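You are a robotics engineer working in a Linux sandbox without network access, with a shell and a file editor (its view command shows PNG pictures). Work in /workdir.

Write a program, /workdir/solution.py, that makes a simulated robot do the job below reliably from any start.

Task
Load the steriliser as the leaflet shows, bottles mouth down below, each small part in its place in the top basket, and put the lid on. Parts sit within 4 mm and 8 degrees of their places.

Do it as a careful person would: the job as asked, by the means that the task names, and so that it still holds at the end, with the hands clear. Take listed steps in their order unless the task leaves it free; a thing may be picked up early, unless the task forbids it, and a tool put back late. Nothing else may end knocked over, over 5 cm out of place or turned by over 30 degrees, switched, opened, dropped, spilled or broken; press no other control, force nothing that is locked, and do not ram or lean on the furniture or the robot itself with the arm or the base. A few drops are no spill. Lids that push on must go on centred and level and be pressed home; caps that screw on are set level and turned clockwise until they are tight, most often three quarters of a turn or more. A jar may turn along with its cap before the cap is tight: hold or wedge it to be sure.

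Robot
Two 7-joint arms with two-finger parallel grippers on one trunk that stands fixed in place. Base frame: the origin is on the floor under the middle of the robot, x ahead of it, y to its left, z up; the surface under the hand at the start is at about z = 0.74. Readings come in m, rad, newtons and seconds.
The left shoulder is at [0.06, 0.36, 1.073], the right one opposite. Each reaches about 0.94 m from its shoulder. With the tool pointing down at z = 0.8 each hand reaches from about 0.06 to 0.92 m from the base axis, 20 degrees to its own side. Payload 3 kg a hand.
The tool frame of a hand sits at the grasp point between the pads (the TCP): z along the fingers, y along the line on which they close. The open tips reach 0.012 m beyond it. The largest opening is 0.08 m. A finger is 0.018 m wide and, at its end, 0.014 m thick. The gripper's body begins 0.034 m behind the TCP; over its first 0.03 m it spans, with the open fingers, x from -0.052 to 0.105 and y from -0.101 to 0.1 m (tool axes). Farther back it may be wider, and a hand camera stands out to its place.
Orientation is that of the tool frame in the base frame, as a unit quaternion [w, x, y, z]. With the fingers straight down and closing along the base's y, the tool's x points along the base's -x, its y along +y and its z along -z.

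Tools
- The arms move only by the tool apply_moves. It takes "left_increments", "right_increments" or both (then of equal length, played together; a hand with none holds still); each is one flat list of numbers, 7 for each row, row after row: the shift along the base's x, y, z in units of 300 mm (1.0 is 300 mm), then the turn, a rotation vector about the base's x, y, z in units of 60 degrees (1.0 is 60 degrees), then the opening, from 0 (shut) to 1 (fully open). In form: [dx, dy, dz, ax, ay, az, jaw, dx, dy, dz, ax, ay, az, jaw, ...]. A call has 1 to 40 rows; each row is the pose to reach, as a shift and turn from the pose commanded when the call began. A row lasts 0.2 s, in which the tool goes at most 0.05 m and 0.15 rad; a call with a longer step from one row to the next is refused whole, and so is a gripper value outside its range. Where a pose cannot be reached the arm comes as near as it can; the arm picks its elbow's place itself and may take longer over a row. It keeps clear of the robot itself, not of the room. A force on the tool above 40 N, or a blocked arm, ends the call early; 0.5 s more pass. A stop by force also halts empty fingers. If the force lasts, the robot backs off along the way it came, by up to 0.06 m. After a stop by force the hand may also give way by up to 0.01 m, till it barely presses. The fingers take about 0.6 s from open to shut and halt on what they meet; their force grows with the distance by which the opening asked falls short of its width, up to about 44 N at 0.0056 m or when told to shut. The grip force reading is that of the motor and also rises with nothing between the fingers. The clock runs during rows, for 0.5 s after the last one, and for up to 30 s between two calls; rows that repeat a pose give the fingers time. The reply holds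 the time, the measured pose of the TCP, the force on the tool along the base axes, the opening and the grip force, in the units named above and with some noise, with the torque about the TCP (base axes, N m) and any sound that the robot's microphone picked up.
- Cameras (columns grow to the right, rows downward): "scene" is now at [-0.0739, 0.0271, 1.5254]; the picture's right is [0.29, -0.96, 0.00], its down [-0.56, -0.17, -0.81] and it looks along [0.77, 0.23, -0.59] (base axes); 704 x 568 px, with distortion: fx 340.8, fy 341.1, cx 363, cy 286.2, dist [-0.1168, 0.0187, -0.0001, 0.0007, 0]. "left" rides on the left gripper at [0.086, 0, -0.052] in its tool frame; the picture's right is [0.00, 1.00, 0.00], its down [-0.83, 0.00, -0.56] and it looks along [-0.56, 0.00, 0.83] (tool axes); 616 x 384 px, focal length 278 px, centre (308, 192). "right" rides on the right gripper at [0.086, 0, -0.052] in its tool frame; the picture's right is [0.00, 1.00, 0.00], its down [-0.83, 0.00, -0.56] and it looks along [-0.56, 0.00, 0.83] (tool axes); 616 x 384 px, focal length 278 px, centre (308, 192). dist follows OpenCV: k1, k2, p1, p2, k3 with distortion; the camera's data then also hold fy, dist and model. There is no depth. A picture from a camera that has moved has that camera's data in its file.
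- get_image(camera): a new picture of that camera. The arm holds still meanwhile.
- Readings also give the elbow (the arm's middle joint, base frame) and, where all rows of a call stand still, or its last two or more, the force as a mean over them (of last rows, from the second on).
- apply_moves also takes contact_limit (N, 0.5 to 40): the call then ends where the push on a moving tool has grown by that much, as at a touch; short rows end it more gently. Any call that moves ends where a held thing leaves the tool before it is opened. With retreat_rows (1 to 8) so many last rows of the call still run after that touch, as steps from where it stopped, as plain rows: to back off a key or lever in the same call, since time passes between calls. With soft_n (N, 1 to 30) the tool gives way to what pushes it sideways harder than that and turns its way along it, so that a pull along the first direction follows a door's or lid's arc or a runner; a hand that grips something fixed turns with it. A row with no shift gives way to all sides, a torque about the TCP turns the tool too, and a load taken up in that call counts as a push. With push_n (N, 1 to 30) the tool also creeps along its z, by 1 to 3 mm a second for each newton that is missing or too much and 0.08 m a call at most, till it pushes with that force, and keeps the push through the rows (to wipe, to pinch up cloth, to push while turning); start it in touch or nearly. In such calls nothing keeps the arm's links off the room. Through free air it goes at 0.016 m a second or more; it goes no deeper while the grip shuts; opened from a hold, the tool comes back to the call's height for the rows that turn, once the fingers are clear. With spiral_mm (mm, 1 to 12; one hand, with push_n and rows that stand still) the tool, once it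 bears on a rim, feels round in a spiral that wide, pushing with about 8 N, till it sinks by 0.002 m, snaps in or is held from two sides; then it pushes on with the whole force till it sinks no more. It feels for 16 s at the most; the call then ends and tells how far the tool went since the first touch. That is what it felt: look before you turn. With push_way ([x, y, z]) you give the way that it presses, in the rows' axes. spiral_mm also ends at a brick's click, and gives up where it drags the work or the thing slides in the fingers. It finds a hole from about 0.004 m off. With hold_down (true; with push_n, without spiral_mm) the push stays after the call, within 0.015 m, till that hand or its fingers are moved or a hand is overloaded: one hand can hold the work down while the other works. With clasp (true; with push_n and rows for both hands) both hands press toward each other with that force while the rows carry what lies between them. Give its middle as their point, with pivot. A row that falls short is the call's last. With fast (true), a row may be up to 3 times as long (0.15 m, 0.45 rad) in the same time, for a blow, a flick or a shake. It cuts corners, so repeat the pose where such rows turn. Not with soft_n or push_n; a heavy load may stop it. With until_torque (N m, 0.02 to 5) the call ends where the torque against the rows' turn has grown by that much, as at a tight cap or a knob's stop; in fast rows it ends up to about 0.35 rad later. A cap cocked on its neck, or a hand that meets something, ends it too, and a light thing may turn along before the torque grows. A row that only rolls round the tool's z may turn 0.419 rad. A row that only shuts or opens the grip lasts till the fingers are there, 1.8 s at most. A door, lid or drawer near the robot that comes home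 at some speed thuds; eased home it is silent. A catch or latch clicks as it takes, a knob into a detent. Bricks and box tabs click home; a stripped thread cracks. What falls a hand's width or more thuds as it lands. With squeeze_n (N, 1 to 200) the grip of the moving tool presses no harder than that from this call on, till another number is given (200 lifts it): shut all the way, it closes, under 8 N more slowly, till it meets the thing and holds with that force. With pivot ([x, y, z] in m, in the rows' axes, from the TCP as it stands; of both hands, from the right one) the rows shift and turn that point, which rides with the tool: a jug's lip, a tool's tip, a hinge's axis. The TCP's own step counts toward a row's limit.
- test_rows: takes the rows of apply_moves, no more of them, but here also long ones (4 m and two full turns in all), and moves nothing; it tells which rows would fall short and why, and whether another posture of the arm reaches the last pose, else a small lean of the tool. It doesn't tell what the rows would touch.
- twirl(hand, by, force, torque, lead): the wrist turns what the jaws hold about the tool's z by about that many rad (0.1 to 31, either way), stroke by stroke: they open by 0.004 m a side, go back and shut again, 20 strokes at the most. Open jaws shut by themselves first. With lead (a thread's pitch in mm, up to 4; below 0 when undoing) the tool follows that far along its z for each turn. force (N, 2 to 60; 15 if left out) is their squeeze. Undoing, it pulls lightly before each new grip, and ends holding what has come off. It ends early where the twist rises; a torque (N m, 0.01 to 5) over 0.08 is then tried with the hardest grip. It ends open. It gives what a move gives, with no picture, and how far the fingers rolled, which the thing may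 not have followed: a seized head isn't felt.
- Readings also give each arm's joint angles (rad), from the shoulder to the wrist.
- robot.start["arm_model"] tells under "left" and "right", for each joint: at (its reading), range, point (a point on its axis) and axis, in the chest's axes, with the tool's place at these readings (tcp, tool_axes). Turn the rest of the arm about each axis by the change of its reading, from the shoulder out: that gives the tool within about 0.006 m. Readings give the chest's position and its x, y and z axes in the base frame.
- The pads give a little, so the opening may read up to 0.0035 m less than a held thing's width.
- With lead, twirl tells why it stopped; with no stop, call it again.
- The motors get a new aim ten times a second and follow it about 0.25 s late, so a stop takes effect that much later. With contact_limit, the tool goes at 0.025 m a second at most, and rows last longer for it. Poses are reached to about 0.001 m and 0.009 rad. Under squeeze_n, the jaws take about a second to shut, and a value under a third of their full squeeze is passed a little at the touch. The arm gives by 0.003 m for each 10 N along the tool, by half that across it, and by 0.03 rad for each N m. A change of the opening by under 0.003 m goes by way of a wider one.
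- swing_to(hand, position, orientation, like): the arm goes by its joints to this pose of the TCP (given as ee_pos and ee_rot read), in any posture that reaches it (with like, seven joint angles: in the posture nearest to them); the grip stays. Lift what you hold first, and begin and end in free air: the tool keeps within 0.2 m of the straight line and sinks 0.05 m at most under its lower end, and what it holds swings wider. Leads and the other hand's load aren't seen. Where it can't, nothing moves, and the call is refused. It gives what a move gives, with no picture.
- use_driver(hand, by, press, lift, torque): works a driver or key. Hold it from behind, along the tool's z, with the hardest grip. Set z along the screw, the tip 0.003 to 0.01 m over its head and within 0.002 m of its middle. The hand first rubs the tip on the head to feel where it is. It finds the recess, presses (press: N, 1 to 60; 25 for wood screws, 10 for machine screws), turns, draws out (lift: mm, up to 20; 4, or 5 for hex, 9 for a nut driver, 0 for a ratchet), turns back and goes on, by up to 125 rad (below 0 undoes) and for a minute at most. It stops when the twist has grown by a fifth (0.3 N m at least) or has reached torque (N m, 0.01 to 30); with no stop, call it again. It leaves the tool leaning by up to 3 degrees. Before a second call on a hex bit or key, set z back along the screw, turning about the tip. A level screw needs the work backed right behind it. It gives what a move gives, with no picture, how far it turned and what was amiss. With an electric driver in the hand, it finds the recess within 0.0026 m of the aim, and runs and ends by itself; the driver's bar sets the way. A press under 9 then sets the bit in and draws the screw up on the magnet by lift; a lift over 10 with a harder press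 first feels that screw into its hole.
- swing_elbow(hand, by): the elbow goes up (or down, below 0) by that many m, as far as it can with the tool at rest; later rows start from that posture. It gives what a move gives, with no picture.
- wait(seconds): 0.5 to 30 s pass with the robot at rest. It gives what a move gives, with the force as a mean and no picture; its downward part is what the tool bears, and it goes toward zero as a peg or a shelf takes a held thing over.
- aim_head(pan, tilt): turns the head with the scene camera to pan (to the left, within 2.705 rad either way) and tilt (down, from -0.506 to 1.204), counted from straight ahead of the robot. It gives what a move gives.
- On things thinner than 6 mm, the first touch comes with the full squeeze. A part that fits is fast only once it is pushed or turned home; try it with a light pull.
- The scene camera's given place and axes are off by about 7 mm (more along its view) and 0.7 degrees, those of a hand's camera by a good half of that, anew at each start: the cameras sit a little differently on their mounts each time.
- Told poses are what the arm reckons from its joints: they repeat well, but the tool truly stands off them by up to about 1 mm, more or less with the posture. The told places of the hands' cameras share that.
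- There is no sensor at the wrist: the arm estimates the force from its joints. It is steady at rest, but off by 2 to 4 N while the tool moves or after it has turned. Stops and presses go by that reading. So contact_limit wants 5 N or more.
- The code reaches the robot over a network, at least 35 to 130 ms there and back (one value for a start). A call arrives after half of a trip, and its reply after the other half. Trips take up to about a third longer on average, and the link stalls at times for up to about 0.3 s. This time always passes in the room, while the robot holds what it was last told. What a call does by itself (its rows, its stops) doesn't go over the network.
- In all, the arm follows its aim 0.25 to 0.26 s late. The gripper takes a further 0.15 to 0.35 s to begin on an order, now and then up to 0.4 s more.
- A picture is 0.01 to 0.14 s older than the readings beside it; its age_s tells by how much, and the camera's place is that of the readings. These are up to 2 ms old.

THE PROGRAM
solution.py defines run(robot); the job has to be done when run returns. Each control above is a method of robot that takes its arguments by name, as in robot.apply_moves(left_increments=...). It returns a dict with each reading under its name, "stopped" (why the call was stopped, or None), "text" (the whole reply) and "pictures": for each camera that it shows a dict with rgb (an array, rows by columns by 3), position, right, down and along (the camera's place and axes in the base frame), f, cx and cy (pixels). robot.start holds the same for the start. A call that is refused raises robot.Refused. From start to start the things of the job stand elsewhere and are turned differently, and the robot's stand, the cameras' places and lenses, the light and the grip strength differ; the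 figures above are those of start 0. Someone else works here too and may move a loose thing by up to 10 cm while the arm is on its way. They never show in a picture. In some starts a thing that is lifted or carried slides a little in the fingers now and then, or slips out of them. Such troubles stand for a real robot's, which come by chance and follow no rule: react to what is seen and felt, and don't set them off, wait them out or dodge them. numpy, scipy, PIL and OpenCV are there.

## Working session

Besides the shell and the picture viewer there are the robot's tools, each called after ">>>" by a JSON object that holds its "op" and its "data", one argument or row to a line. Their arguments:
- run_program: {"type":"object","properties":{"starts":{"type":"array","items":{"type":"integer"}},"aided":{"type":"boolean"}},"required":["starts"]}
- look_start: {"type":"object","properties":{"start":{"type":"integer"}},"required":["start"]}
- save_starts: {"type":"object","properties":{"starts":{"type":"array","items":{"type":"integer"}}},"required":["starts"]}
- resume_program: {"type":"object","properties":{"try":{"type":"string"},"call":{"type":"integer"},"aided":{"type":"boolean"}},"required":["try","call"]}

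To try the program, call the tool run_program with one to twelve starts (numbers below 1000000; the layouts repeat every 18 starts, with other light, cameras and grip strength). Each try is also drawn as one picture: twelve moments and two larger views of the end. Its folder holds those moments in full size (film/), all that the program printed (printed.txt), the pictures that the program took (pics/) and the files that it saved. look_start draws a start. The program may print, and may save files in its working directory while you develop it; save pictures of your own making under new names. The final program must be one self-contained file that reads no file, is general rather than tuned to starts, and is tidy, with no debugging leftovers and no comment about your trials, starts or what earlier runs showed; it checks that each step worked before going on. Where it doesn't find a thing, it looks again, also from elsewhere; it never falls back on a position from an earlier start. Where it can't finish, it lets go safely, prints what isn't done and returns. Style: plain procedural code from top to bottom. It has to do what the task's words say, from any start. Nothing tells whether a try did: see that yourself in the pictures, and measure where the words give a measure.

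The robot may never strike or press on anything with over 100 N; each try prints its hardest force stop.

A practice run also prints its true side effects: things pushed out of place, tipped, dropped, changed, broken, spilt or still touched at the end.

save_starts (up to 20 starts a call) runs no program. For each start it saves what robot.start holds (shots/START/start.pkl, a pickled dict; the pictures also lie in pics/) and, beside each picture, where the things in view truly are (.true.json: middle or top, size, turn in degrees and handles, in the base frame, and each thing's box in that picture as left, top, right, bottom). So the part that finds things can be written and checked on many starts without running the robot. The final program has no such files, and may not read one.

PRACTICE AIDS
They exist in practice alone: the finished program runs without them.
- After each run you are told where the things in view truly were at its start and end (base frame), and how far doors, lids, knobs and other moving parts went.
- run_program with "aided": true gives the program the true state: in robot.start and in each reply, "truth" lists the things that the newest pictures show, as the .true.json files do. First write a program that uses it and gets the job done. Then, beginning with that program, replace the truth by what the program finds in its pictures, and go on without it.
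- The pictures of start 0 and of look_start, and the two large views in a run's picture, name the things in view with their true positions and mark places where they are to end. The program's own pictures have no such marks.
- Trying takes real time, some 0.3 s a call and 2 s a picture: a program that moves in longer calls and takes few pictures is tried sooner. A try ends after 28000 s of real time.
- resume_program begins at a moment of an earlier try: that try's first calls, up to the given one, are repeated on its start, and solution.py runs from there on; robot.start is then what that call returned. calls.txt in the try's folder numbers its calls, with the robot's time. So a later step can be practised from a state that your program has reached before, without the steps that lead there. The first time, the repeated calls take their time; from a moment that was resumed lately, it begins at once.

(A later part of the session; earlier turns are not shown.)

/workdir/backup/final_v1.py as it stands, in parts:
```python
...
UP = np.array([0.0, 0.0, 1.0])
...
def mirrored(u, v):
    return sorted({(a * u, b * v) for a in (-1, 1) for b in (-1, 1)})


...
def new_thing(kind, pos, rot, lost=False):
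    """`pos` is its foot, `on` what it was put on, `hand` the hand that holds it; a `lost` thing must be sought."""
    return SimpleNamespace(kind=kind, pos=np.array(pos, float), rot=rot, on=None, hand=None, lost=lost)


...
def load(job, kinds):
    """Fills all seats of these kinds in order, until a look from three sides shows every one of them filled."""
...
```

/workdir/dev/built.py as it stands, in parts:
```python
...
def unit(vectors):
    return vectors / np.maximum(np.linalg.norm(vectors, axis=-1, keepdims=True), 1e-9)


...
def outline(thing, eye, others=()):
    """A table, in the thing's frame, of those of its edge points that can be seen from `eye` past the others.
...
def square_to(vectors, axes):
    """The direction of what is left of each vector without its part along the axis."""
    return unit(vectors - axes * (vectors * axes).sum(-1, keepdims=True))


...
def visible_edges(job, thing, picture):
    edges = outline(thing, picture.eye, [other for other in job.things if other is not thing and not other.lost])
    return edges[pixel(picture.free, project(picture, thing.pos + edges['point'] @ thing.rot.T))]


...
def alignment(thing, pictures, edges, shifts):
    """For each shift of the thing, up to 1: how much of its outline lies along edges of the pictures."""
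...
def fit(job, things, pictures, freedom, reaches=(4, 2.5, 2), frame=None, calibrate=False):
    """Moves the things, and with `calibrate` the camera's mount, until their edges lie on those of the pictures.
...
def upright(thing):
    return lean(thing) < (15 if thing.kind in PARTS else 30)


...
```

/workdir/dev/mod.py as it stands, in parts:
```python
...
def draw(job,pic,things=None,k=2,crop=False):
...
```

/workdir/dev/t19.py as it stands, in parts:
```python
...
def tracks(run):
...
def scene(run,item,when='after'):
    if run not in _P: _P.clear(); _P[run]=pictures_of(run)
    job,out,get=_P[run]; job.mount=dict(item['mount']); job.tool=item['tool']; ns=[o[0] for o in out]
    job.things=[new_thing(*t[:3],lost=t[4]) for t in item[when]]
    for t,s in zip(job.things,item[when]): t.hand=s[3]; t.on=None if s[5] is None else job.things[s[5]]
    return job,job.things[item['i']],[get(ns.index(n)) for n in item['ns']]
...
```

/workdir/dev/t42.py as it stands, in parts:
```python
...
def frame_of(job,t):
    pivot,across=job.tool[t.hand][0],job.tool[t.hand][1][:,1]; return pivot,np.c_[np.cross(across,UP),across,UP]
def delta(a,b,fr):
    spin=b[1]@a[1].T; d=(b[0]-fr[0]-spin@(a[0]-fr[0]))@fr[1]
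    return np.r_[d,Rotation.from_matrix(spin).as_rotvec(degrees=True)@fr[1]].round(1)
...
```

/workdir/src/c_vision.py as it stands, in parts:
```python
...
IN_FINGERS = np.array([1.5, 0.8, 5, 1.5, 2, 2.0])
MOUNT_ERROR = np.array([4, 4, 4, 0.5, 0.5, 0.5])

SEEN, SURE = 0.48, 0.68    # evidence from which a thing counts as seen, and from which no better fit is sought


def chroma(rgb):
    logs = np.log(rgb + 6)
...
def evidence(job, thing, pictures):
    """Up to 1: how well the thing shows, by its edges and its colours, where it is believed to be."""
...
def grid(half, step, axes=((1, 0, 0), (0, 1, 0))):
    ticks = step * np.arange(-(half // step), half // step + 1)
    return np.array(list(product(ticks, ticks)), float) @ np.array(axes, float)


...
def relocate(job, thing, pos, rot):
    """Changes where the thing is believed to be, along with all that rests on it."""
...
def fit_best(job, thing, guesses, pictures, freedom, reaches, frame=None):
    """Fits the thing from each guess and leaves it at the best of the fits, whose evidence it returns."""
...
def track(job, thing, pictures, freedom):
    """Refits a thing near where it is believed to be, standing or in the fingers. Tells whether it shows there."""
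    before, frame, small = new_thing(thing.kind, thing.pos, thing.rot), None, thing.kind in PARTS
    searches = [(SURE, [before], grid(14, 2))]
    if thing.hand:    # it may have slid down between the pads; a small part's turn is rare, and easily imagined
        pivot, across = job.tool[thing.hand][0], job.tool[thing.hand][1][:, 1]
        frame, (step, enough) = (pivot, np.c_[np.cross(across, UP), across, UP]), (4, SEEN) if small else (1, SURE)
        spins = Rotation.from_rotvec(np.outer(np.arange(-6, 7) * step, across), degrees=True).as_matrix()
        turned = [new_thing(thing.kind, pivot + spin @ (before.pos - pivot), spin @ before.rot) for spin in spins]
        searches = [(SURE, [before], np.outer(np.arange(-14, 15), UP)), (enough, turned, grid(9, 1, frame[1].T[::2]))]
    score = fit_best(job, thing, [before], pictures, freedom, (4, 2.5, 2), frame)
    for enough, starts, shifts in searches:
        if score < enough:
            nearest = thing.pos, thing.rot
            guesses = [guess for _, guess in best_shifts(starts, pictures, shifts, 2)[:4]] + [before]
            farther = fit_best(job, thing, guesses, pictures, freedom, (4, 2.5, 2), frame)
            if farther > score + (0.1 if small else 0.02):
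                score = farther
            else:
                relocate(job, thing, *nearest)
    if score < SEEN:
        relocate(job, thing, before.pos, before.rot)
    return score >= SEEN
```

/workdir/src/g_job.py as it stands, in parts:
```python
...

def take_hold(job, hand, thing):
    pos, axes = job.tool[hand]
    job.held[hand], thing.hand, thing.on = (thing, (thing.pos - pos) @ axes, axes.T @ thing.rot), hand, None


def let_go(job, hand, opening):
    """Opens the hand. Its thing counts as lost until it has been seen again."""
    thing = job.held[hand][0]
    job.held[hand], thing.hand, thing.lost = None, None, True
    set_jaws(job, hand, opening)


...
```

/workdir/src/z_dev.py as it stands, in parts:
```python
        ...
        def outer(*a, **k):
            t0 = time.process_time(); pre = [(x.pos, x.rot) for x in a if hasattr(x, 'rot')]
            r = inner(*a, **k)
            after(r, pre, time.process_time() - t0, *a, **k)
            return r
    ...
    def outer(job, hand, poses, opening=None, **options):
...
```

```bash
cd /workdir && cat /tmp/o1 /tmp/o2 | tail -n 6; python3 - <<'E'
p='src/c_vision.py'; s=open(p).read()
old=s[s.index("    if thing.hand:    # it may have slid down"):s.index("    score = fit_best(job, thing, [before], pictures, freedom, (4, 2.5, 2), frame)")]
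new='''    if thing.hand:    # it may have slid down, swung or twisted; a small part's swing is rare, and easily imagined
        pivot, across = job.tool[thing.hand][0], job.tool[thing.hand][1][:, 1]
        frame, enough = (pivot, np.c_[np.cross(across, UP), across, UP]), SEEN if small else SURE
        angles = product(range(-24, 25, 4), [0]) if small else product(range(-6, 7), range(-4, 5))
        spins = Rotation.from_rotvec([swing * across + twist * UP for swing, twist in angles], degrees=True).as_matrix()
        turned = [new_thing(thing.kind, pivot + spin @ (before.pos - pivot), spin @ before.rot) for spin in spins]
        searches = [(SURE, [before], np.outer(np.arange(-14, 15), UP)), (enough, turned, grid(9, 1, frame[1].T[::2]))]
'''
open(p,'w').write(s.replace(old,new))
E
cd dev && cat > t45.py <<'E'
"""perturb good in-hand poses, and see which version of track gets them back: t45.py FILE KIND N version.."""
from t42 import *
import copy
def version(name):
    m=types.ModuleType(name); s=open('/workdir/backup/final_v1.py').read() if name=='old' else src
    if name=='fine': s=s.replace("farther = fit_best(job, thing, guesses, pictures, freedom, (4, 2.5, 2), frame)","farther = fit_best(job, thing, guesses, pictures, freedom, (4, 2.5, 2) if small else (2, 2, 2), frame)")
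    exec(s,m.__dict__); return m
V={n:version(n) for n in sys.argv[4:]}; tot={n:[] for n in V}; cpu={n:0 for n in V}
corners=np.array([(u,v,0) for u,v in mirrored(135,90)],float)
for run,kind,tries,job,t,P in pickle.load(open(sys.argv[1],'rb')):
    if kind!=sys.argv[2]: continue
    fr=frame_of(job,t); good=(t.pos,t.rot); e0=evidence(job,t,P); rng=np.random.default_rng(1); row={n:[] for n in V}
    if e0<0.66: continue
    for k in range(int(sys.argv[3])):
        s=Rotation.from_rotvec(fr[1]@(0,rng.normal()*1.5,rng.uniform(-3,3)),degrees=True).as_matrix()
        sh=(UP if k%2 else -job.tool[t.hand][1][:,2])*rng.uniform(0,8)*(k>1)+rng.normal(size=3)*0.5
        for n,m in V.items():
            relocate(job,t,fr[0]+s@(good[0]-fr[0])+sh,s@good[1]); t0=time.process_time(); m.track(job,t,P,IN_FINGERS); cpu[n]+=time.process_time()-t0
            row[n].append(np.linalg.norm(((t.pos+corners@t.rot.T)-(good[0]+corners@good[1].T))[:,:2],axis=1).max())
    for n in V: tot[n]+=row[n]
    print(run,'%.2f'%e0,' | '.join(n+' '+' '.join('%.0f'%x for x in row[n]) for n in V),flush=True)
for n in V: print(n,'within 2.2 mm: %d of %d'%(sum(x<2.2 for x in tot[n]),len(tot[n])),'cpu each %.1f'%(cpu[n]/len(tot[n])))
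E
OMP_NUM_THREADS=1 timeout 570 python3 t45.py /tmp/c1.pkl lid 8 old new fine > /tmp/o1 2>&1 & sleep 3; OMP_NUM_THREADS=1 timeout 570 python3 t45.py /tmp/c2.pkl lid 8 old new fine > /tmp/o2 2>&1; wait; cat /tmp/o1 /tmp/o2
```

```text
16
16
23.216 0.76 old 6 0 1 0 0 0 0 4 | new 0 0 0 0 0 0 0 0 | fine 0 0 0 1 0 0 0 0
23.200 0.70 old 8 0 5 2 1 0 1 7 | new 1 0 1 1 1 1 1 1 | fine 0 0 1 1 1 1 1 1
23.202 0.76 old 7 1 0 1 0 0 0 4 | new 1 1 0 1 1 0 0 1 | fine 1 1 0 1 1 0 1 1
20.127 0.81 old 6 0 0 2 0 0 1 4 | new 0 0 0 2 0 0 1 4 | fine 0 0 0 0 0 0 1 0
20.141 0.85 old 6 0 4 0 0 0 2 2 | new 0 0 4 0 0 0 2 0 | fine 0 0 4 0 0 0 2 0
old within 2.2 mm: 28 of 40 cpu each 0.2
new within 2.2 mm: 38 of 40 cpu each 0.8
fine within 2.2 mm: 39 of 40 cpu each 0.9
16.104 0.77 old 7 0 0 0 0 0 0 0 | new 0 0 0 0 0 0 0 0 | fine 0 0 0 0 0 0 0 0
16.105 0.80 old 7 0 0 0 0 0 0 4 | new 0 0 0 0 0 0 0 0 | fine 0 0 0 0 0 0 0 0
16.101 0.81 old 9 0 0 2 0 0 0 2 | new 0 0 0 2 0 0 0 0 | fine 0 0 0 2 0 0 0 0
15.3 0.72 old 8 0 3 1 0 0 0 1 | new 0 0 0 0 0 0 0 1 | fine 0 0 0 0 0 0 0 0
15.8 0.77 old 8 0 5 3 3 0 1 5 | new 0 0 0 0 0 0 1 0 | fine 0 0 0 0 0 0 1 0
15.17 0.83 old 6 0 1 2 0 0 1 3 | new 0 0 0 2 0 0 1 3 | fine 0 0 0 5 0 0 1 4
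20.137 0.84 old 6 0 1 2 0 0 2 4 | new 0 0 0 2 0 0 2 0 | fine 0 0 0 2 0 0 2 0
old within 2.2 mm: 38 of 56 cpu each 0.2
new within 2.2 mm: 53 of 56 cpu each 0.9
fine within 2.2 mm: 54 of 56 cpu each 0.9
```

```bash
cd /workdir && sed -i 's/SEEN if small else SURE$/SEEN if small else 1/' src/c_vision.py && grep -n "SEEN if small" src/c_vision.py && cd dev && (OMP_NUM_THREADS=1 timeout 280 python3 t45.py /tmp/c1.pkl lid 8 new fine; OMP_NUM_THREADS=1 timeout 280 python3 t45.py /tmp/c1.pkl basket 6 old new) > /tmp/o1 2>&1 & sleep 4; cd /workdir/dev; (OMP_NUM_THREADS=1 timeout 280 python3 t45.py /tmp/c2.pkl lid 8 new fine; OMP_NUM_THREADS=1 timeout 280 python3 t45.py /tmp/c2.pkl basket 6 old new) > /tmp/o2 2>&1; wait; cat /tmp/o1 /tmp/o2
```

```text
265:        frame, enough = (pivot, np.c_[np.cross(across, UP), across, UP]), SEEN if small else 1
23.216 0.76 new 0 0 0 0 0 0 0 0 | fine 0 0 0 0 0 0 0 0
23.200 0.70 new 1 1 1 1 1 1 1 1 | fine 0 1 1 1 1 1 1 1
23.202 0.76 new 1 1 0 1 1 0 0 1 | fine 1 1 0 1 1 0 1 1
20.127 0.81 new 0 0 0 0 0 0 0 0 | fine 0 0 0 0 0 0 0 0
20.141 0.85 new 0 0 0 0 0 0 0 0 | fine 0 0 0 0 0 0 0 0
new within 2.2 mm: 40 of 40 cpu each 1.3
fine within 2.2 mm: 40 of 40 cpu each 1.3
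23.216 0.72 old 9 0 0 0 0 0 | new 0 0 0 0 0 0
23.200 0.74 old 9 0 1 0 0 0 | new 0 0 1 0 0 0
23.202 0.76 old 9 0 1 0 0 0 | new 0 0 0 0 0 0
20.127 0.79 old 5 0 0 0 0 1 | new 0 0 0 0 0 0
20.141 0.82 old 6 0 2 0 0 0 | new 0 0 0 0 0 0
16.100 0.79 old 6 0 0 0 0 0 | new 0 0 0 0 0 0
16.102 0.77 old 9 0 0 0 0 1 | new 0 0 0 0 0 0
16.103 0.77 old 3 0 0 0 0 0 | new 0 0 0 0 0 0
old within 2.2 mm: 40 of 48 cpu each 0.4
new within 2.2 mm: 48 of 48 cpu each 3.4
16.104 0.77 new 0 0 0 0 0 0 0 0 | fine 0 0 0 0 0 0 0 0
16.105 0.80 new 0 0 0 0 0 0 0 0 | fine 0 0 0 0 0 0 0 0
16.101 0.81 new 0 0 0 0 0 0 0 0 | fine 0 0 0 0 0 0 0 0
15.3 0.72 new 0 0 0 0 0 0 0 0 | fine 0 0 0 0 0 0 0 0
15.8 0.77 new 0 0 0 0 0 0 1 0 | fine 0 0 0 0 0 0 1 0
15.17 0.83 new 0 0 0 0 0 0 0 0 | fine 0 0 0 0 0 0 0 0
20.137 0.84 new 0 0 0 0 0 0 0 0 | fine 0 0 0 0 0 0 0 0
new within 2.2 mm: 56 of 56 cpu each 1.4
fine within 2.2 mm: 56 of 56 cpu each 1.4
16.104 0.77 old 9 0 2 0 0 0 | new 0 0 0 0 0 0
16.105 0.78 old 6 0 0 0 0 1 | new 0 0 0 0 0 0
16.30 0.78 old 8 0 0 0 0 0 | new 0 0 0 0 0 0
16.101 0.79 old 5 0 0 0 0 0 | new 0 0 0 0 0 0
15.3 0.72 old 9 0 0 0 0 0 | new 0 0 0 0 0 0
15.4 0.81 old 4 0 0 0 0 0 | new 0 0 0 0 0 0
15.8 0.77 old 9 0 0 0 0 0 | new 0 0 0 0 0 0
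15.17 0.78 old 4 0 0 0 0 0 | new 0 0 0 0 0 0
20.137 0.78 old 5 0 1 0 0 0 | new 0 0 0 0 0 0
old within 2.2 mm: 45 of 54 cpu each 0.4
new within 2.2 mm: 54 of 54 cpu each 3.3
```

```bash
cd /workdir/dev && cat > t46.py <<'E'
"""the present track on real in-hand pictures, against what the run got: t46.py RUN.."""
from t42 import *
corners=np.array([(u,v,0) for u,v in mirrored(135,90)],float)
for run in sys.argv[1:]:
    I=tracks(run); out=[]
    for kind in ('basket','lid'):
        its=[i for i in I if i['kind']==kind and i['fn']=='track' and i['before'][i['i']][3]]
        for it in its:
            job,t,P=scene(run,it,'before'); fr=frame_of(job,t); p0=(t.pos,t.rot); got=it['after'][it['i']][1:3]
            relocate(job,t,*got); e0=evidence(job,t,P); relocate(job,t,*p0); track(job,t,P,IN_FINGERS)
            d=np.linalg.norm(((t.pos+corners@t.rot.T)-(got[0]+corners@got[1].T))[:,:2],axis=1).max()
            out.append('%s %.2f>%.2f d%.1f'%(kind[0],e0,evidence(job,t,P),d)+(' '+str(delta(p0,(t.pos,t.rot),fr)) if d>1 else ''))
    print(run,' | '.join(out),flush=True)
E
OMP_NUM_THREADS=1 timeout 570 python3 t46.py 23.216 23.200 23.202 20.127 20.141 16.100 16.102 16.103 > /tmp/o1 2>&1 & sleep 3; OMP_NUM_THREADS=1 timeout 560 python3 t46.py 16.104 15.5 16.105 16.30 16.101 15.3 15.4 15.8 15.17 20.137 > /tmp/o2 2>&1; wait; cat /tmp/o1 /tmp/o2
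```

```text
23.216 b 0.72>0.72 d0.0 | l 0.55>0.52 d2.2 [-2.   0.1  0.9 -0.1 -2.   0.4] | l 0.55>0.55 d0.0 | l 0.67>0.67 d0.0 | l 0.76>0.76 d0.0
23.200 b 0.74>0.74 d0.0 | l 0.70>0.70 d0.0
23.202 b 0.76>0.76 d0.0 | l 0.76>0.76 d0.0
20.127 b 0.79>0.79 d0.0 | l 0.81>0.81 d0.0
20.141 b 0.82>0.82 d0.0 | l 0.85>0.85 d0.0
16.100 b 0.79>0.79 d0.0 | l 0.67>0.80 d0.4 | l 0.50>0.55 d6.7 [ 6.6  0.8 -7.2 -0.6  1.7  0.7]
16.102 b 0.77>0.77 d0.0 | l 0.66>0.68 d0.3
16.103 b 0.77>0.77 d0.0 | l 0.65>0.71 d3.6 [ 1.3 -0.4 -9.8  0.6  0.5 -0.4]
16.104 b 0.77>0.77 d0.0 | l 0.58>0.79 d6.1 [ 2.7  0.  -1.6 -0.2  1.  -1.4] | l 0.58>0.79 d6.1 [ 4.1  0.  -0.8  0.6 -1.  -1.3] | l 0.77>0.78 d0.0
15.5 b 0.74>0.74 d0.0 | l 0.55>0.72 d7.2 [ 4.2 -1.  -9.8  0.8  3.2 -2.6] | l 0.59>0.67 d8.8 [ 0.7 -0.4 -3.1  0.  -0.7 -2.6]
16.105 b 0.78>0.78 d0.0 | l 0.80>0.80 d0.0
16.30 b 0.78>0.78 d0.0
16.101 b 0.79>0.82 d0.0 | l 0.81>0.81 d0.0
15.3 b 0.72>0.72 d0.0 | l 0.72>0.72 d0.0
15.4 b 0.81>0.81 d0.0
15.8 b 0.77>0.77 d0.0 | l 0.77>0.77 d0.0
15.17 b 0.78>0.78 d0.0 | l 0.83>0.84 d0.2
20.137 b 0.78>0.78 d0.0 | l 0.84>0.84 d0.0
```

```bash
cd /workdir/dev && cat > t47.py <<'E'
from t42 import *
its=[i for i in tracks('23.216') if i['kind']=='lid' and i['fn']=='track' and i['before'][i['i']][3]]; rows=[]
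for it,when in ((its[0],'before'),(its[3],'after')):
    job,t,P=scene('23.216',it,when); print('%.2f'%evidence(job,t,P),len(visible_edges(job,t,P[0])))
    g=P[0].smooth; P[0].smooth=np.clip((g-g.mean())*1.8+95,0,255)
    rows.append(draw(job,P[0],[t],k=2)[::-1,::-1][:640])
cv2.imwrite('/tmp/a.png',np.vstack(rows)[...,::-1])
E
python3 t47.py
```

```text
0.46 359
0.76 400
```

View /tmp/a.png

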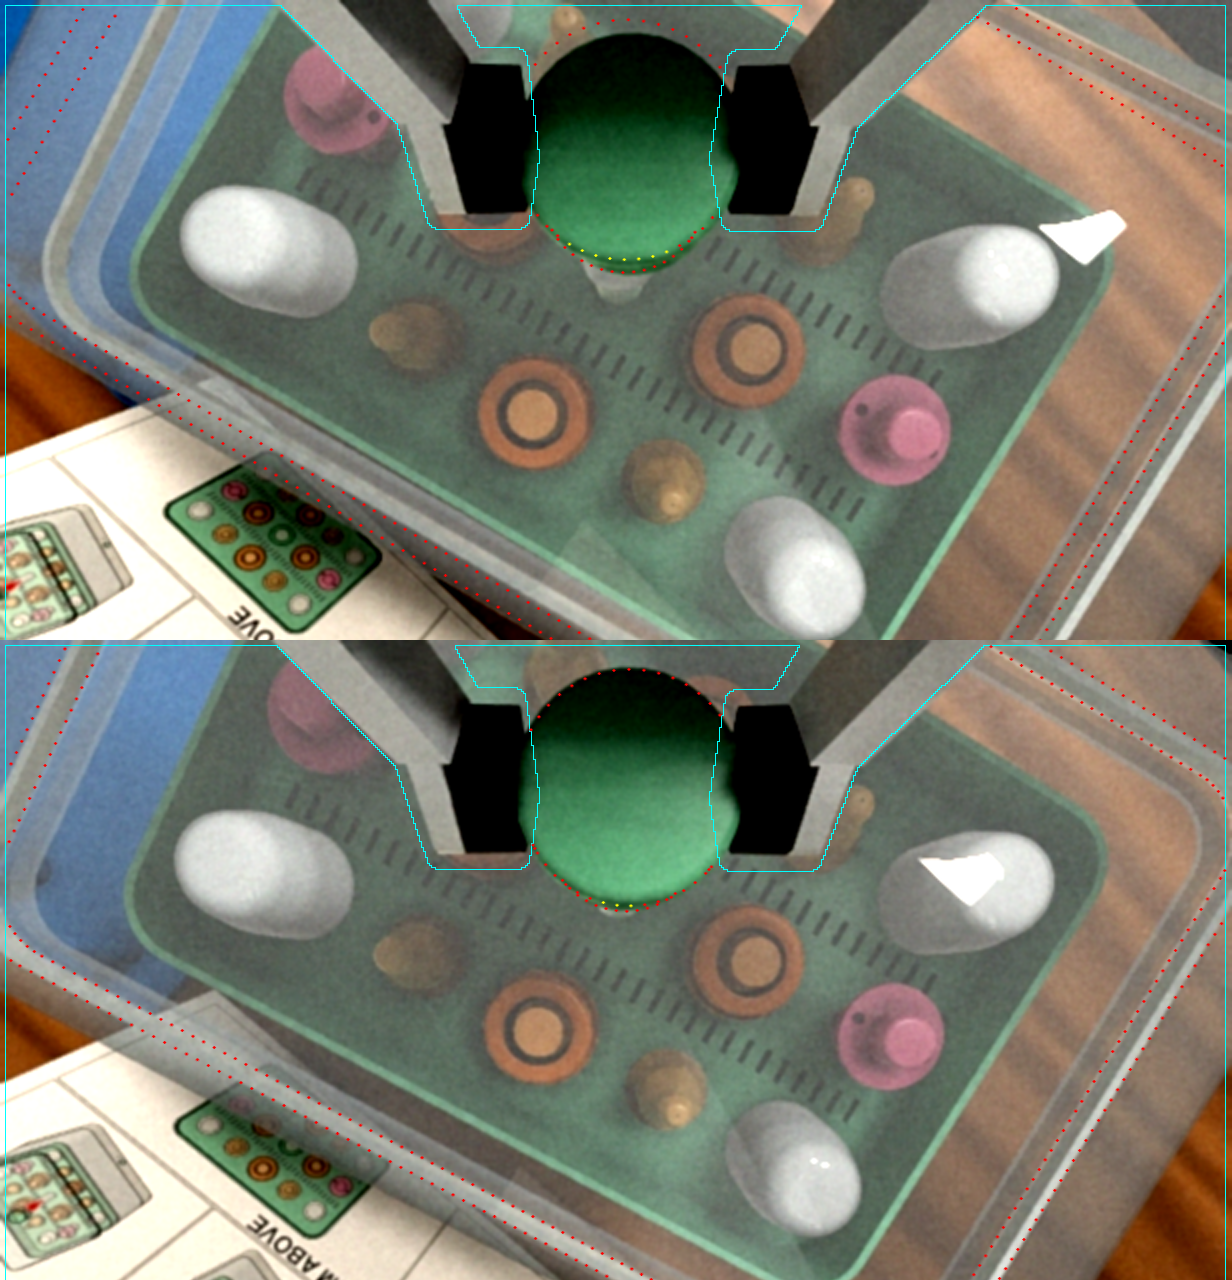

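```bash
cd /workdir/dev && cat > t48.py <<'E'
from t42 import *
for run in sys.argv[1:]:
  for it in [i for i in tracks(run) if i['kind']=='lid' and i['fn']=='track' and i['before'][i['i']][3]][:3]:
    job,t,P=scene(run,it,'before'); fr=frame_of(job,t); p0=(t.pos,t.rot); res=[]; sh=grid(12,1,fr[1].T[::2]); t0=time.time()
    for r,a,y in product(np.arange(-9,9.1,1.5),np.arange(-8,9,2),np.arange(-6,6.1,1)):
        s=Rotation.from_rotvec(fr[1]@(r,a,y),degrees=True).as_matrix(); g=new_thing('lid',fr[0]+s@(p0[0]-fr[0]),s@p0[1])
        sc=alignment(g,P,[outline(g,P[0].eye)],sh); g.pos=g.pos+sh[sc.argmax()]; res.append((sc.max(),g))
    res.sort(key=lambda r:-r[0]); out=[]
    for sc,g in res[:20]:
        relocate(job,t,g.pos,g.rot); fit(job,[t],P,IN_FINGERS,(2.5,2,2),fr); out.append((evidence(job,t,P),sc,delta(p0,(t.pos,t.rot),fr)))
    out.sort(key=lambda r:-r[0]); print(run,it['ns'],'cpu %.0f'%(time.time()-t0),*['%.2f %s'%(o[0],o[2]) for o in out[:2]])
E
OMP_NUM_THREADS=1 python3 t48.py 23.216 > /tmp/o1 2>&1 & sleep 3; OMP_NUM_THREADS=1 python3 t48.py 15.5 16.100 16.103 16.102 > /tmp/o2 2>&1; wait; cat /tmp/o1 /tmp/o2
```

```text
23.216 [254] cpu 9 0.77 [-0.3 -0.1 -3.2 -3.9 -1.1  2. ] 0.70 [-0.1 -0.2 -3.5 -4.1 -1.3  1.3]
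23.216 [259] cpu 9 0.77 [ 2.3 -0.2 -3.8 -2.8 -1.1  1. ] 0.77 [ 2.8 -0.2 -4.3 -2.7 -0.7  1.1]
23.216 [264] cpu 10 0.72 [ 2.2  0.9 -4.9 -1.4 -2.2  1.2] 0.67 [ 2.1  0.1 -1.5 -0.1 -3.7  0.4]
15.5 [263] cpu 10 0.78 [ 2.8  0.  -5.   1.9  2.4 -2.5] 0.78 [ 2.7  0.1 -5.1  1.9  2.4 -2.5]
15.5 [268] cpu 10 0.82 [ 0.9 -0.2  0.9  1.3 -0.3 -2.2] 0.82 [ 1.1 -0.2  0.9  1.3 -0.2 -2.2]
16.100 [250] cpu 9 0.83 [ 0.3  0.  -3.3  0.4  0.6 -1.1] 0.80 [ 0.3 -0.2 -3.   0.6  0.5 -1.1]
16.100 [266] cpu 9 0.64 [ 2.7  1.3 -3.4  0.8  1.1 -0.2] 0.64 [ 3.2  1.1 -3.7  0.9  1.   0.2]
16.103 [265] cpu 9 0.82 [ 0.9  1.3 -5.3  1.5  1.  -0.2] 0.82 [ 0.2  0.9 -5.2  1.6  0.7 -0.3]
16.102 [251] cpu 8 0.81 [-0.1 -0.5 -4.5 -2.  -0.3 -0.7] 0.70 [-0.   0.2 -5.7 -1.8 -0.3 -0.8]
```

```bash
cd /workdir && python3 - <<'E'
def sub(p,old,new):
    s=open(p).read(); assert s.count(old)==1,(p,old); open(p,'w').write(s.replace(old,new))
sub('src/c_vision.py','''        angles = product(range(-24, 25, 4), [0]) if small else product(range(-6, 7), range(-4, 5))
        spins = Rotation.from_rotvec([swing * across + twist * UP for swing, twist in angles], degrees=True).as_matrix()
''','''        spins = Rotation.from_rotvec((PART_SLIPS if small else TRAY_SLIPS) @ frame[1].T, degrees=True).as_matrix()
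''')
sub('src/c_vision.py','''it may have slid down, swung or twisted; a small part's swing is rare, and easily imagined''','''it may have slid down between the pads; a small part's turn is rare, and easily imagined''')
sub('src/c_vision.py','''MOUNT_ERROR = np.array([4, 4, 4, 0.5, 0.5, 0.5])
''','''MOUNT_ERROR = np.array([4, 4, 4, 0.5, 0.5, 0.5])

# How a thing may have turned in the fingers: sideways, about the line between the pads, and about the upright.
PART_SLIPS = np.array(list(product([0], range(-24, 25, 4), [0])))
TRAY_SLIPS = np.array(list(product(np.arange(-4.5, 5, 1.5), range(-6, 7, 2), range(-4, 5))))
''')
sub('src/g_job.py','''    pos, axes = job.tool[hand]
    across, axis = axes[:, 1], thing.rot[:, 2]
    squared = unit(axis - across * (axis @ across)) if abs(axis @ across) < 0.7 else axis
    spin = Rotation.align_vectors(squared, axis)[0].as_matrix()
    pinch = thing.pos + axis * ((pos - thing.pos) @ axis)
    relocate(job, thing, pinch + across * ((pos - pinch) @ across) + spin @ (thing.pos - pinch), spin @ thing.rot)
    take_hold(job, hand, thing)
''','''    square_up(job, hand, thing, centred=True)
    take_hold(job, hand, thing)
''')
sub('src/g_job.py','''def let_go(job, hand, opening):
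''','''def square_up(job, hand, thing, centred):
    """Takes the thing to be square to the pads, and if `centred` to be midway between them."""
    pos, axes = job.tool[hand]
    across, axis = axes[:, 1], thing.rot[:, 2]
    spin = Rotation.align_vectors(square_to(axis, across) if abs(axis @ across) < 0.7 else axis, axis)[0].as_matrix()
    pinch = thing.pos + axis * ((pos - thing.pos) @ axis)
    shift = centred * across * ((pos - pinch) @ across)
    relocate(job, thing, pinch + shift + spin @ (thing.pos - pinch), spin @ thing.rot)


def let_go(job, hand, opening):
''')
sub('src/g_job.py','''            break
        take_hold(job, hand, thing)
        if in_view''','''            break
        if thing.kind == 'lid':    # it may hang lopsided from its knob, but the press on its seat levels it
            square_up(job, hand, thing, centred=False)
        take_hold(job, hand, thing)
        if in_view''')
E
cd dev; sed -i 's/fr\[1\]@(0,rng.normal()\*1.5,rng.uniform(-3,3))/fr[1]@(rng.uniform(-4,4)*(kind=="lid"),rng.normal()*1.5,rng.uniform(-3,3))/' t45.py
(OMP_NUM_THREADS=1 timeout 280 python3 t46.py 23.216 15.5 16.104 16.100 16.102 16.103 23.200 20.141; OMP_NUM_THREADS=1 timeout 280 python3 t45.py /tmp/c1.pkl lid 6 old new) > /tmp/o1 2>&1 & sleep 4; (OMP_NUM_THREADS=1 timeout 280 python3 t45.py /tmp/c2.pkl lid 6 old new; OMP_NUM_THREADS=1 timeout 280 python3 t45.py /tmp/c1.pkl basket 2 new | tail -n 1) > /tmp/o2 2>&1; wait; cat /tmp/o1 /tmp/o2
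```

```text
23.216 b 0.72>0.72 d0.0 | l 0.55>0.76 d6.9 [-0.4 -0.1 -3.2 -3.9 -1.1  2. ] | l 0.55>0.78 d7.4 [ 2.4 -0.2 -4.  -2.8 -1.   1.1] | l 0.67>0.79 d3.0 [ 2.6  0.3 -4.1 -1.  -2.2  1. ] | l 0.76>0.70 d2.1 [ 1.  -1.  -0.7  1.5  2.2  0.1]
15.5 b 0.74>0.74 d0.0 | l 0.55>0.79 d8.2 [ 2.7 -0.  -4.9  1.9  2.3 -2.5] | l 0.59>0.82 d7.5 [ 0.5 -0.5  1.   1.4 -0.5 -2.3]
16.104 b 0.77>0.77 d0.0 | l 0.58>0.79 d6.1 [ 2.7  0.  -1.6 -0.2  1.  -1.4] | l 0.58>0.77 d6.2 [ 3.7 -0.1 -0.2  0.6 -1.4 -1.3] | l 0.77>0.78 d0.1
16.100 b 0.79>0.79 d0.0 | l 0.67>0.80 d0.4 | l 0.50>0.68 d2.8 [ 2.7  1.3 -3.4  0.8  1.1 -0.2]
16.102 b 0.77>0.77 d0.0 | l 0.66>0.81 d4.0 [-0.1 -0.4 -4.6 -2.  -0.3 -0.7]
16.103 b 0.77>0.77 d0.0 | l 0.65>0.83 d5.2 [ 0.8  1.3 -5.3  1.5  0.9 -0.2]
23.200 b 0.74>0.74 d0.0 | l 0.70>0.70 d0.0
20.141 b 0.82>0.82 d0.0 | l 0.85>0.85 d0.0
23.216 0.76 old 6 7 7 9 10 5 | new 0 0 0 0 0 0
23.200 0.70 old 6 8 7 8 10 5 | new 1 1 1 1 1 2
23.202 0.76 old 4 8 5 8 9 4 | new 1 0 0 1 1 0
20.127 0.81 old 2 7 6 9 11 4 | new 0 0 0 0 0 0
20.141 0.85 old 6 6 7 9 12 7 | new 0 0 0 0 0 0
old within 2.2 mm: 1 of 30 cpu each 0.3
new within 2.2 mm: 30 of 30 cpu each 4.2
16.104 0.77 old 6 7 7 9 9 4 | new 0 1 0 0 1 0
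16.105 0.80 old 6 8 8 11 10 8 | new 0 0 0 0 0 0
16.101 0.81 old 2 8 5 11 10 5 | new 0 0 0 0 0 0
15.3 0.72 old 4 7 7 10 11 9 | new 0 0 0 0 1 0
15.8 0.77 old 9 9 7 9 10 4 | new 0 4 0 0 1 4
15.17 0.83 old 6 8 5 10 9 4 | new 0 0 0 0 1 0
20.137 0.84 old 6 7 6 9 12 5 | new 0 0 0 0 0 0
old within 2.2 mm: 0 of 42 cpu each 0.2
new within 2.2 mm: 40 of 42 cpu each 4.2
new within 2.2 mm: 16 of 16 cpu each 10.1
```

```bash
cd /workdir && ls -la && ls src backup dev && cat build.sh && wc -l src/*.py && diff <(cat solution.py) backup/final_v1.py && echo same
```

```text
total 116
drwxr-xr-x  9 agent agent  4096 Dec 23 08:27 .
drwxr-xr-x 22 root  root   4096 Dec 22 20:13 ..
drwxr-xr-x  3 agent agent  4096 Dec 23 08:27 backup
-rwxr-xr-x  1 agent agent   223 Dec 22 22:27 build.sh
drwxr-xr-x  2 agent agent  4096 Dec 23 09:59 dev
drwxr-xr-x  2 agent agent  4096 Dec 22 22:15 pics
drwxr-xr-x 98 agent agent  4096 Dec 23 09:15 runs
drwxr-xr-x 20 agent agent  4096 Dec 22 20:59 shots
-rw-r--r--  1 agent agent 74192 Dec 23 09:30 solution.py
drwxr-xr-x  2 agent agent  4096 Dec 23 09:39 src
drwxr-xr-x  3 agent agent  4096 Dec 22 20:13 start0
backup:
final_v1.py
src_v1

dev:
basket.pkl
bottles.py
built.py
collect.py
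colstat.py
endcheck.py
ends.py
ends21.txt
ends22.txt
explore_head.py
fake.py
fit2.py
fit3.py
fit4.py
fit_basket.py
he0.pkl
he0b.pkl
layouts.py
lib.py
mod.py
mont.py
odd.py
rect.py
replay.py
shapefit.py
sift_cal.py
t1.py
t10.py
t11.py
t12.py
t13.py
t14.py
t15.py
t16.py
t17.py
t18.py
t19.py
t2.py
t20.py
t21.py
t22.py
t23.py
t24.py
t25.py
t26.py
t27.py
t28.py
t29.py
t3.py
t30.py
t31.py
t32.py
t33.py
t34.py
t35.py
t36.py
t37.py
t38.py
t39.py
t4.py
t40.py
t41.py
t42.py
t43.py
t44.py
t45.py
t46.py
t47.py
t48.py
t5.py
t6.py
t7.py
t8.py
t9.py
truth.py

src:
a_shapes.py
b_hand.py
c_vision.py
d_motion.py
e_find.py
f_plan.py
g_job.py
z_dev.py
#!/bin/bash
cd /workdir/src
if [ "$1" = final ]; then cat [a-y]_*.py > ../solution.py; else cat [a-z]_*.py > ../solution.py; fi
python3 -c "import ast;ast.parse(open('/workdir/solution.py').read())" && wc -l ../solution.py
  220 src/a_shapes.py
   91 src/b_hand.py
  285 src/c_vision.py
  229 src/d_motion.py
  185 src/e_find.py
  241 src/f_plan.py
  226 src/g_job.py
   90 src/z_dev.py
 1567 total
same
```

```bash
cd /workdir && diff -ru backup/src_v1 src | head -300
```

```text
diff -ru backup/src_v1/c_vision.py src/c_vision.py
--- backup/src_v1/c_vision.py	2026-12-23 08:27:25.269472319 +0000
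+++ src/c_vision.py	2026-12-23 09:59:53.364503953 +0000
@@ -14,6 +14,10 @@
 IN_FINGERS = np.array([1.5, 0.8, 5, 1.5, 2, 2.0])
 MOUNT_ERROR = np.array([4, 4, 4, 0.5, 0.5, 0.5])
 
+# How a thing may have turned in the fingers: sideways, about the line between the pads, and about the upright.
+PART_SLIPS = np.array(list(product([0], range(-24, 25, 4), [0])))
+TRAY_SLIPS = np.array(list(product(np.arange(-4.5, 5, 1.5), range(-6, 7, 2), range(-4, 5))))
+
 SEEN, SURE = 0.48, 0.68    # evidence from which a thing counts as seen, and from which no better fit is sought
 
 
@@ -262,8 +266,8 @@
     searches = [(SURE, [before], grid(14, 2))]
     if thing.hand:    # it may have slid down between the pads; a small part's turn is rare, and easily imagined
         pivot, across = job.tool[thing.hand][0], job.tool[thing.hand][1][:, 1]
-        frame, (step, enough) = (pivot, np.c_[np.cross(across, UP), across, UP]), (4, SEEN) if small else (1, SURE)
-        spins = Rotation.from_rotvec(np.outer(np.arange(-6, 7) * step, across), degrees=True).as_matrix()
+        frame, enough = (pivot, np.c_[np.cross(across, UP), across, UP]), SEEN if small else 1
+        spins = Rotation.from_rotvec((PART_SLIPS if small else TRAY_SLIPS) @ frame[1].T, degrees=True).as_matrix()
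         turned = [new_thing(thing.kind, pivot + spin @ (before.pos - pivot), spin @ before.rot) for spin in spins]
         searches = [(SURE, [before], np.outer(np.arange(-14, 15), UP)), (enough, turned, grid(9, 1, frame[1].T[::2]))]
     score = fit_best(job, thing, [before], pictures, freedom, (4, 2.5, 2), frame)
diff -ru backup/src_v1/g_job.py src/g_job.py
--- backup/src_v1/g_job.py	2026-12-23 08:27:25.269534489 +0000
+++ src/g_job.py	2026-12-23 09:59:53.364799163 +0000
@@ -11,6 +11,16 @@
     job.held[hand], thing.hand, thing.on = (thing, (thing.pos - pos) @ axes, axes.T @ thing.rot), hand, None
 
 
+def square_up(job, hand, thing, centred):
+    """Takes the thing to be square to the pads, and if `centred` to be midway between them."""
+    pos, axes = job.tool[hand]
+    across, axis = axes[:, 1], thing.rot[:, 2]
+    spin = Rotation.align_vectors(square_to(axis, across) if abs(axis @ across) < 0.7 else axis, axis)[0].as_matrix()
+    pinch = thing.pos + axis * ((pos - thing.pos) @ axis)
+    shift = centred * across * ((pos - pinch) @ across)
+    relocate(job, thing, pinch + shift + spin @ (thing.pos - pinch), spin @ thing.rot)
+
+
 def let_go(job, hand, opening):
     """Opens the hand. Its thing counts as lost until it has been seen again."""
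     thing = job.held[hand][0]
@@ -70,12 +80,7 @@
         move(job, hand, [raised(grasp(), rise)])
         fail(f'the fingers missed a {thing.kind}')
 
-    pos, axes = job.tool[hand]
-    across, axis = axes[:, 1], thing.rot[:, 2]
-    squared = unit(axis - across * (axis @ across)) if abs(axis @ across) < 0.7 else axis
-    spin = Rotation.align_vectors(squared, axis)[0].as_matrix()
-    pinch = thing.pos + axis * ((pos - thing.pos) @ axis)
-    relocate(job, thing, pinch + across * ((pos - pinch) @ across) + spin @ (thing.pos - pinch), spin @ thing.rot)
+    square_up(job, hand, thing, centred=True)
     take_hold(job, hand, thing)
 
 
@@ -91,6 +96,8 @@
         pictures = [photograph(job, hand)]
         if not track(job, thing, pictures, IN_FINGERS):
             break
+        if thing.kind == 'lid':    # it may hang lopsided from its knob, but the press on its seat levels it
+            square_up(job, hand, thing, centred=False)
         take_hold(job, hand, thing)
         if in_view(job, owner, pictures) and not track(job, owner, pictures, STANDING if owner.on else ON_TABLE):
             owner.lost = True
```

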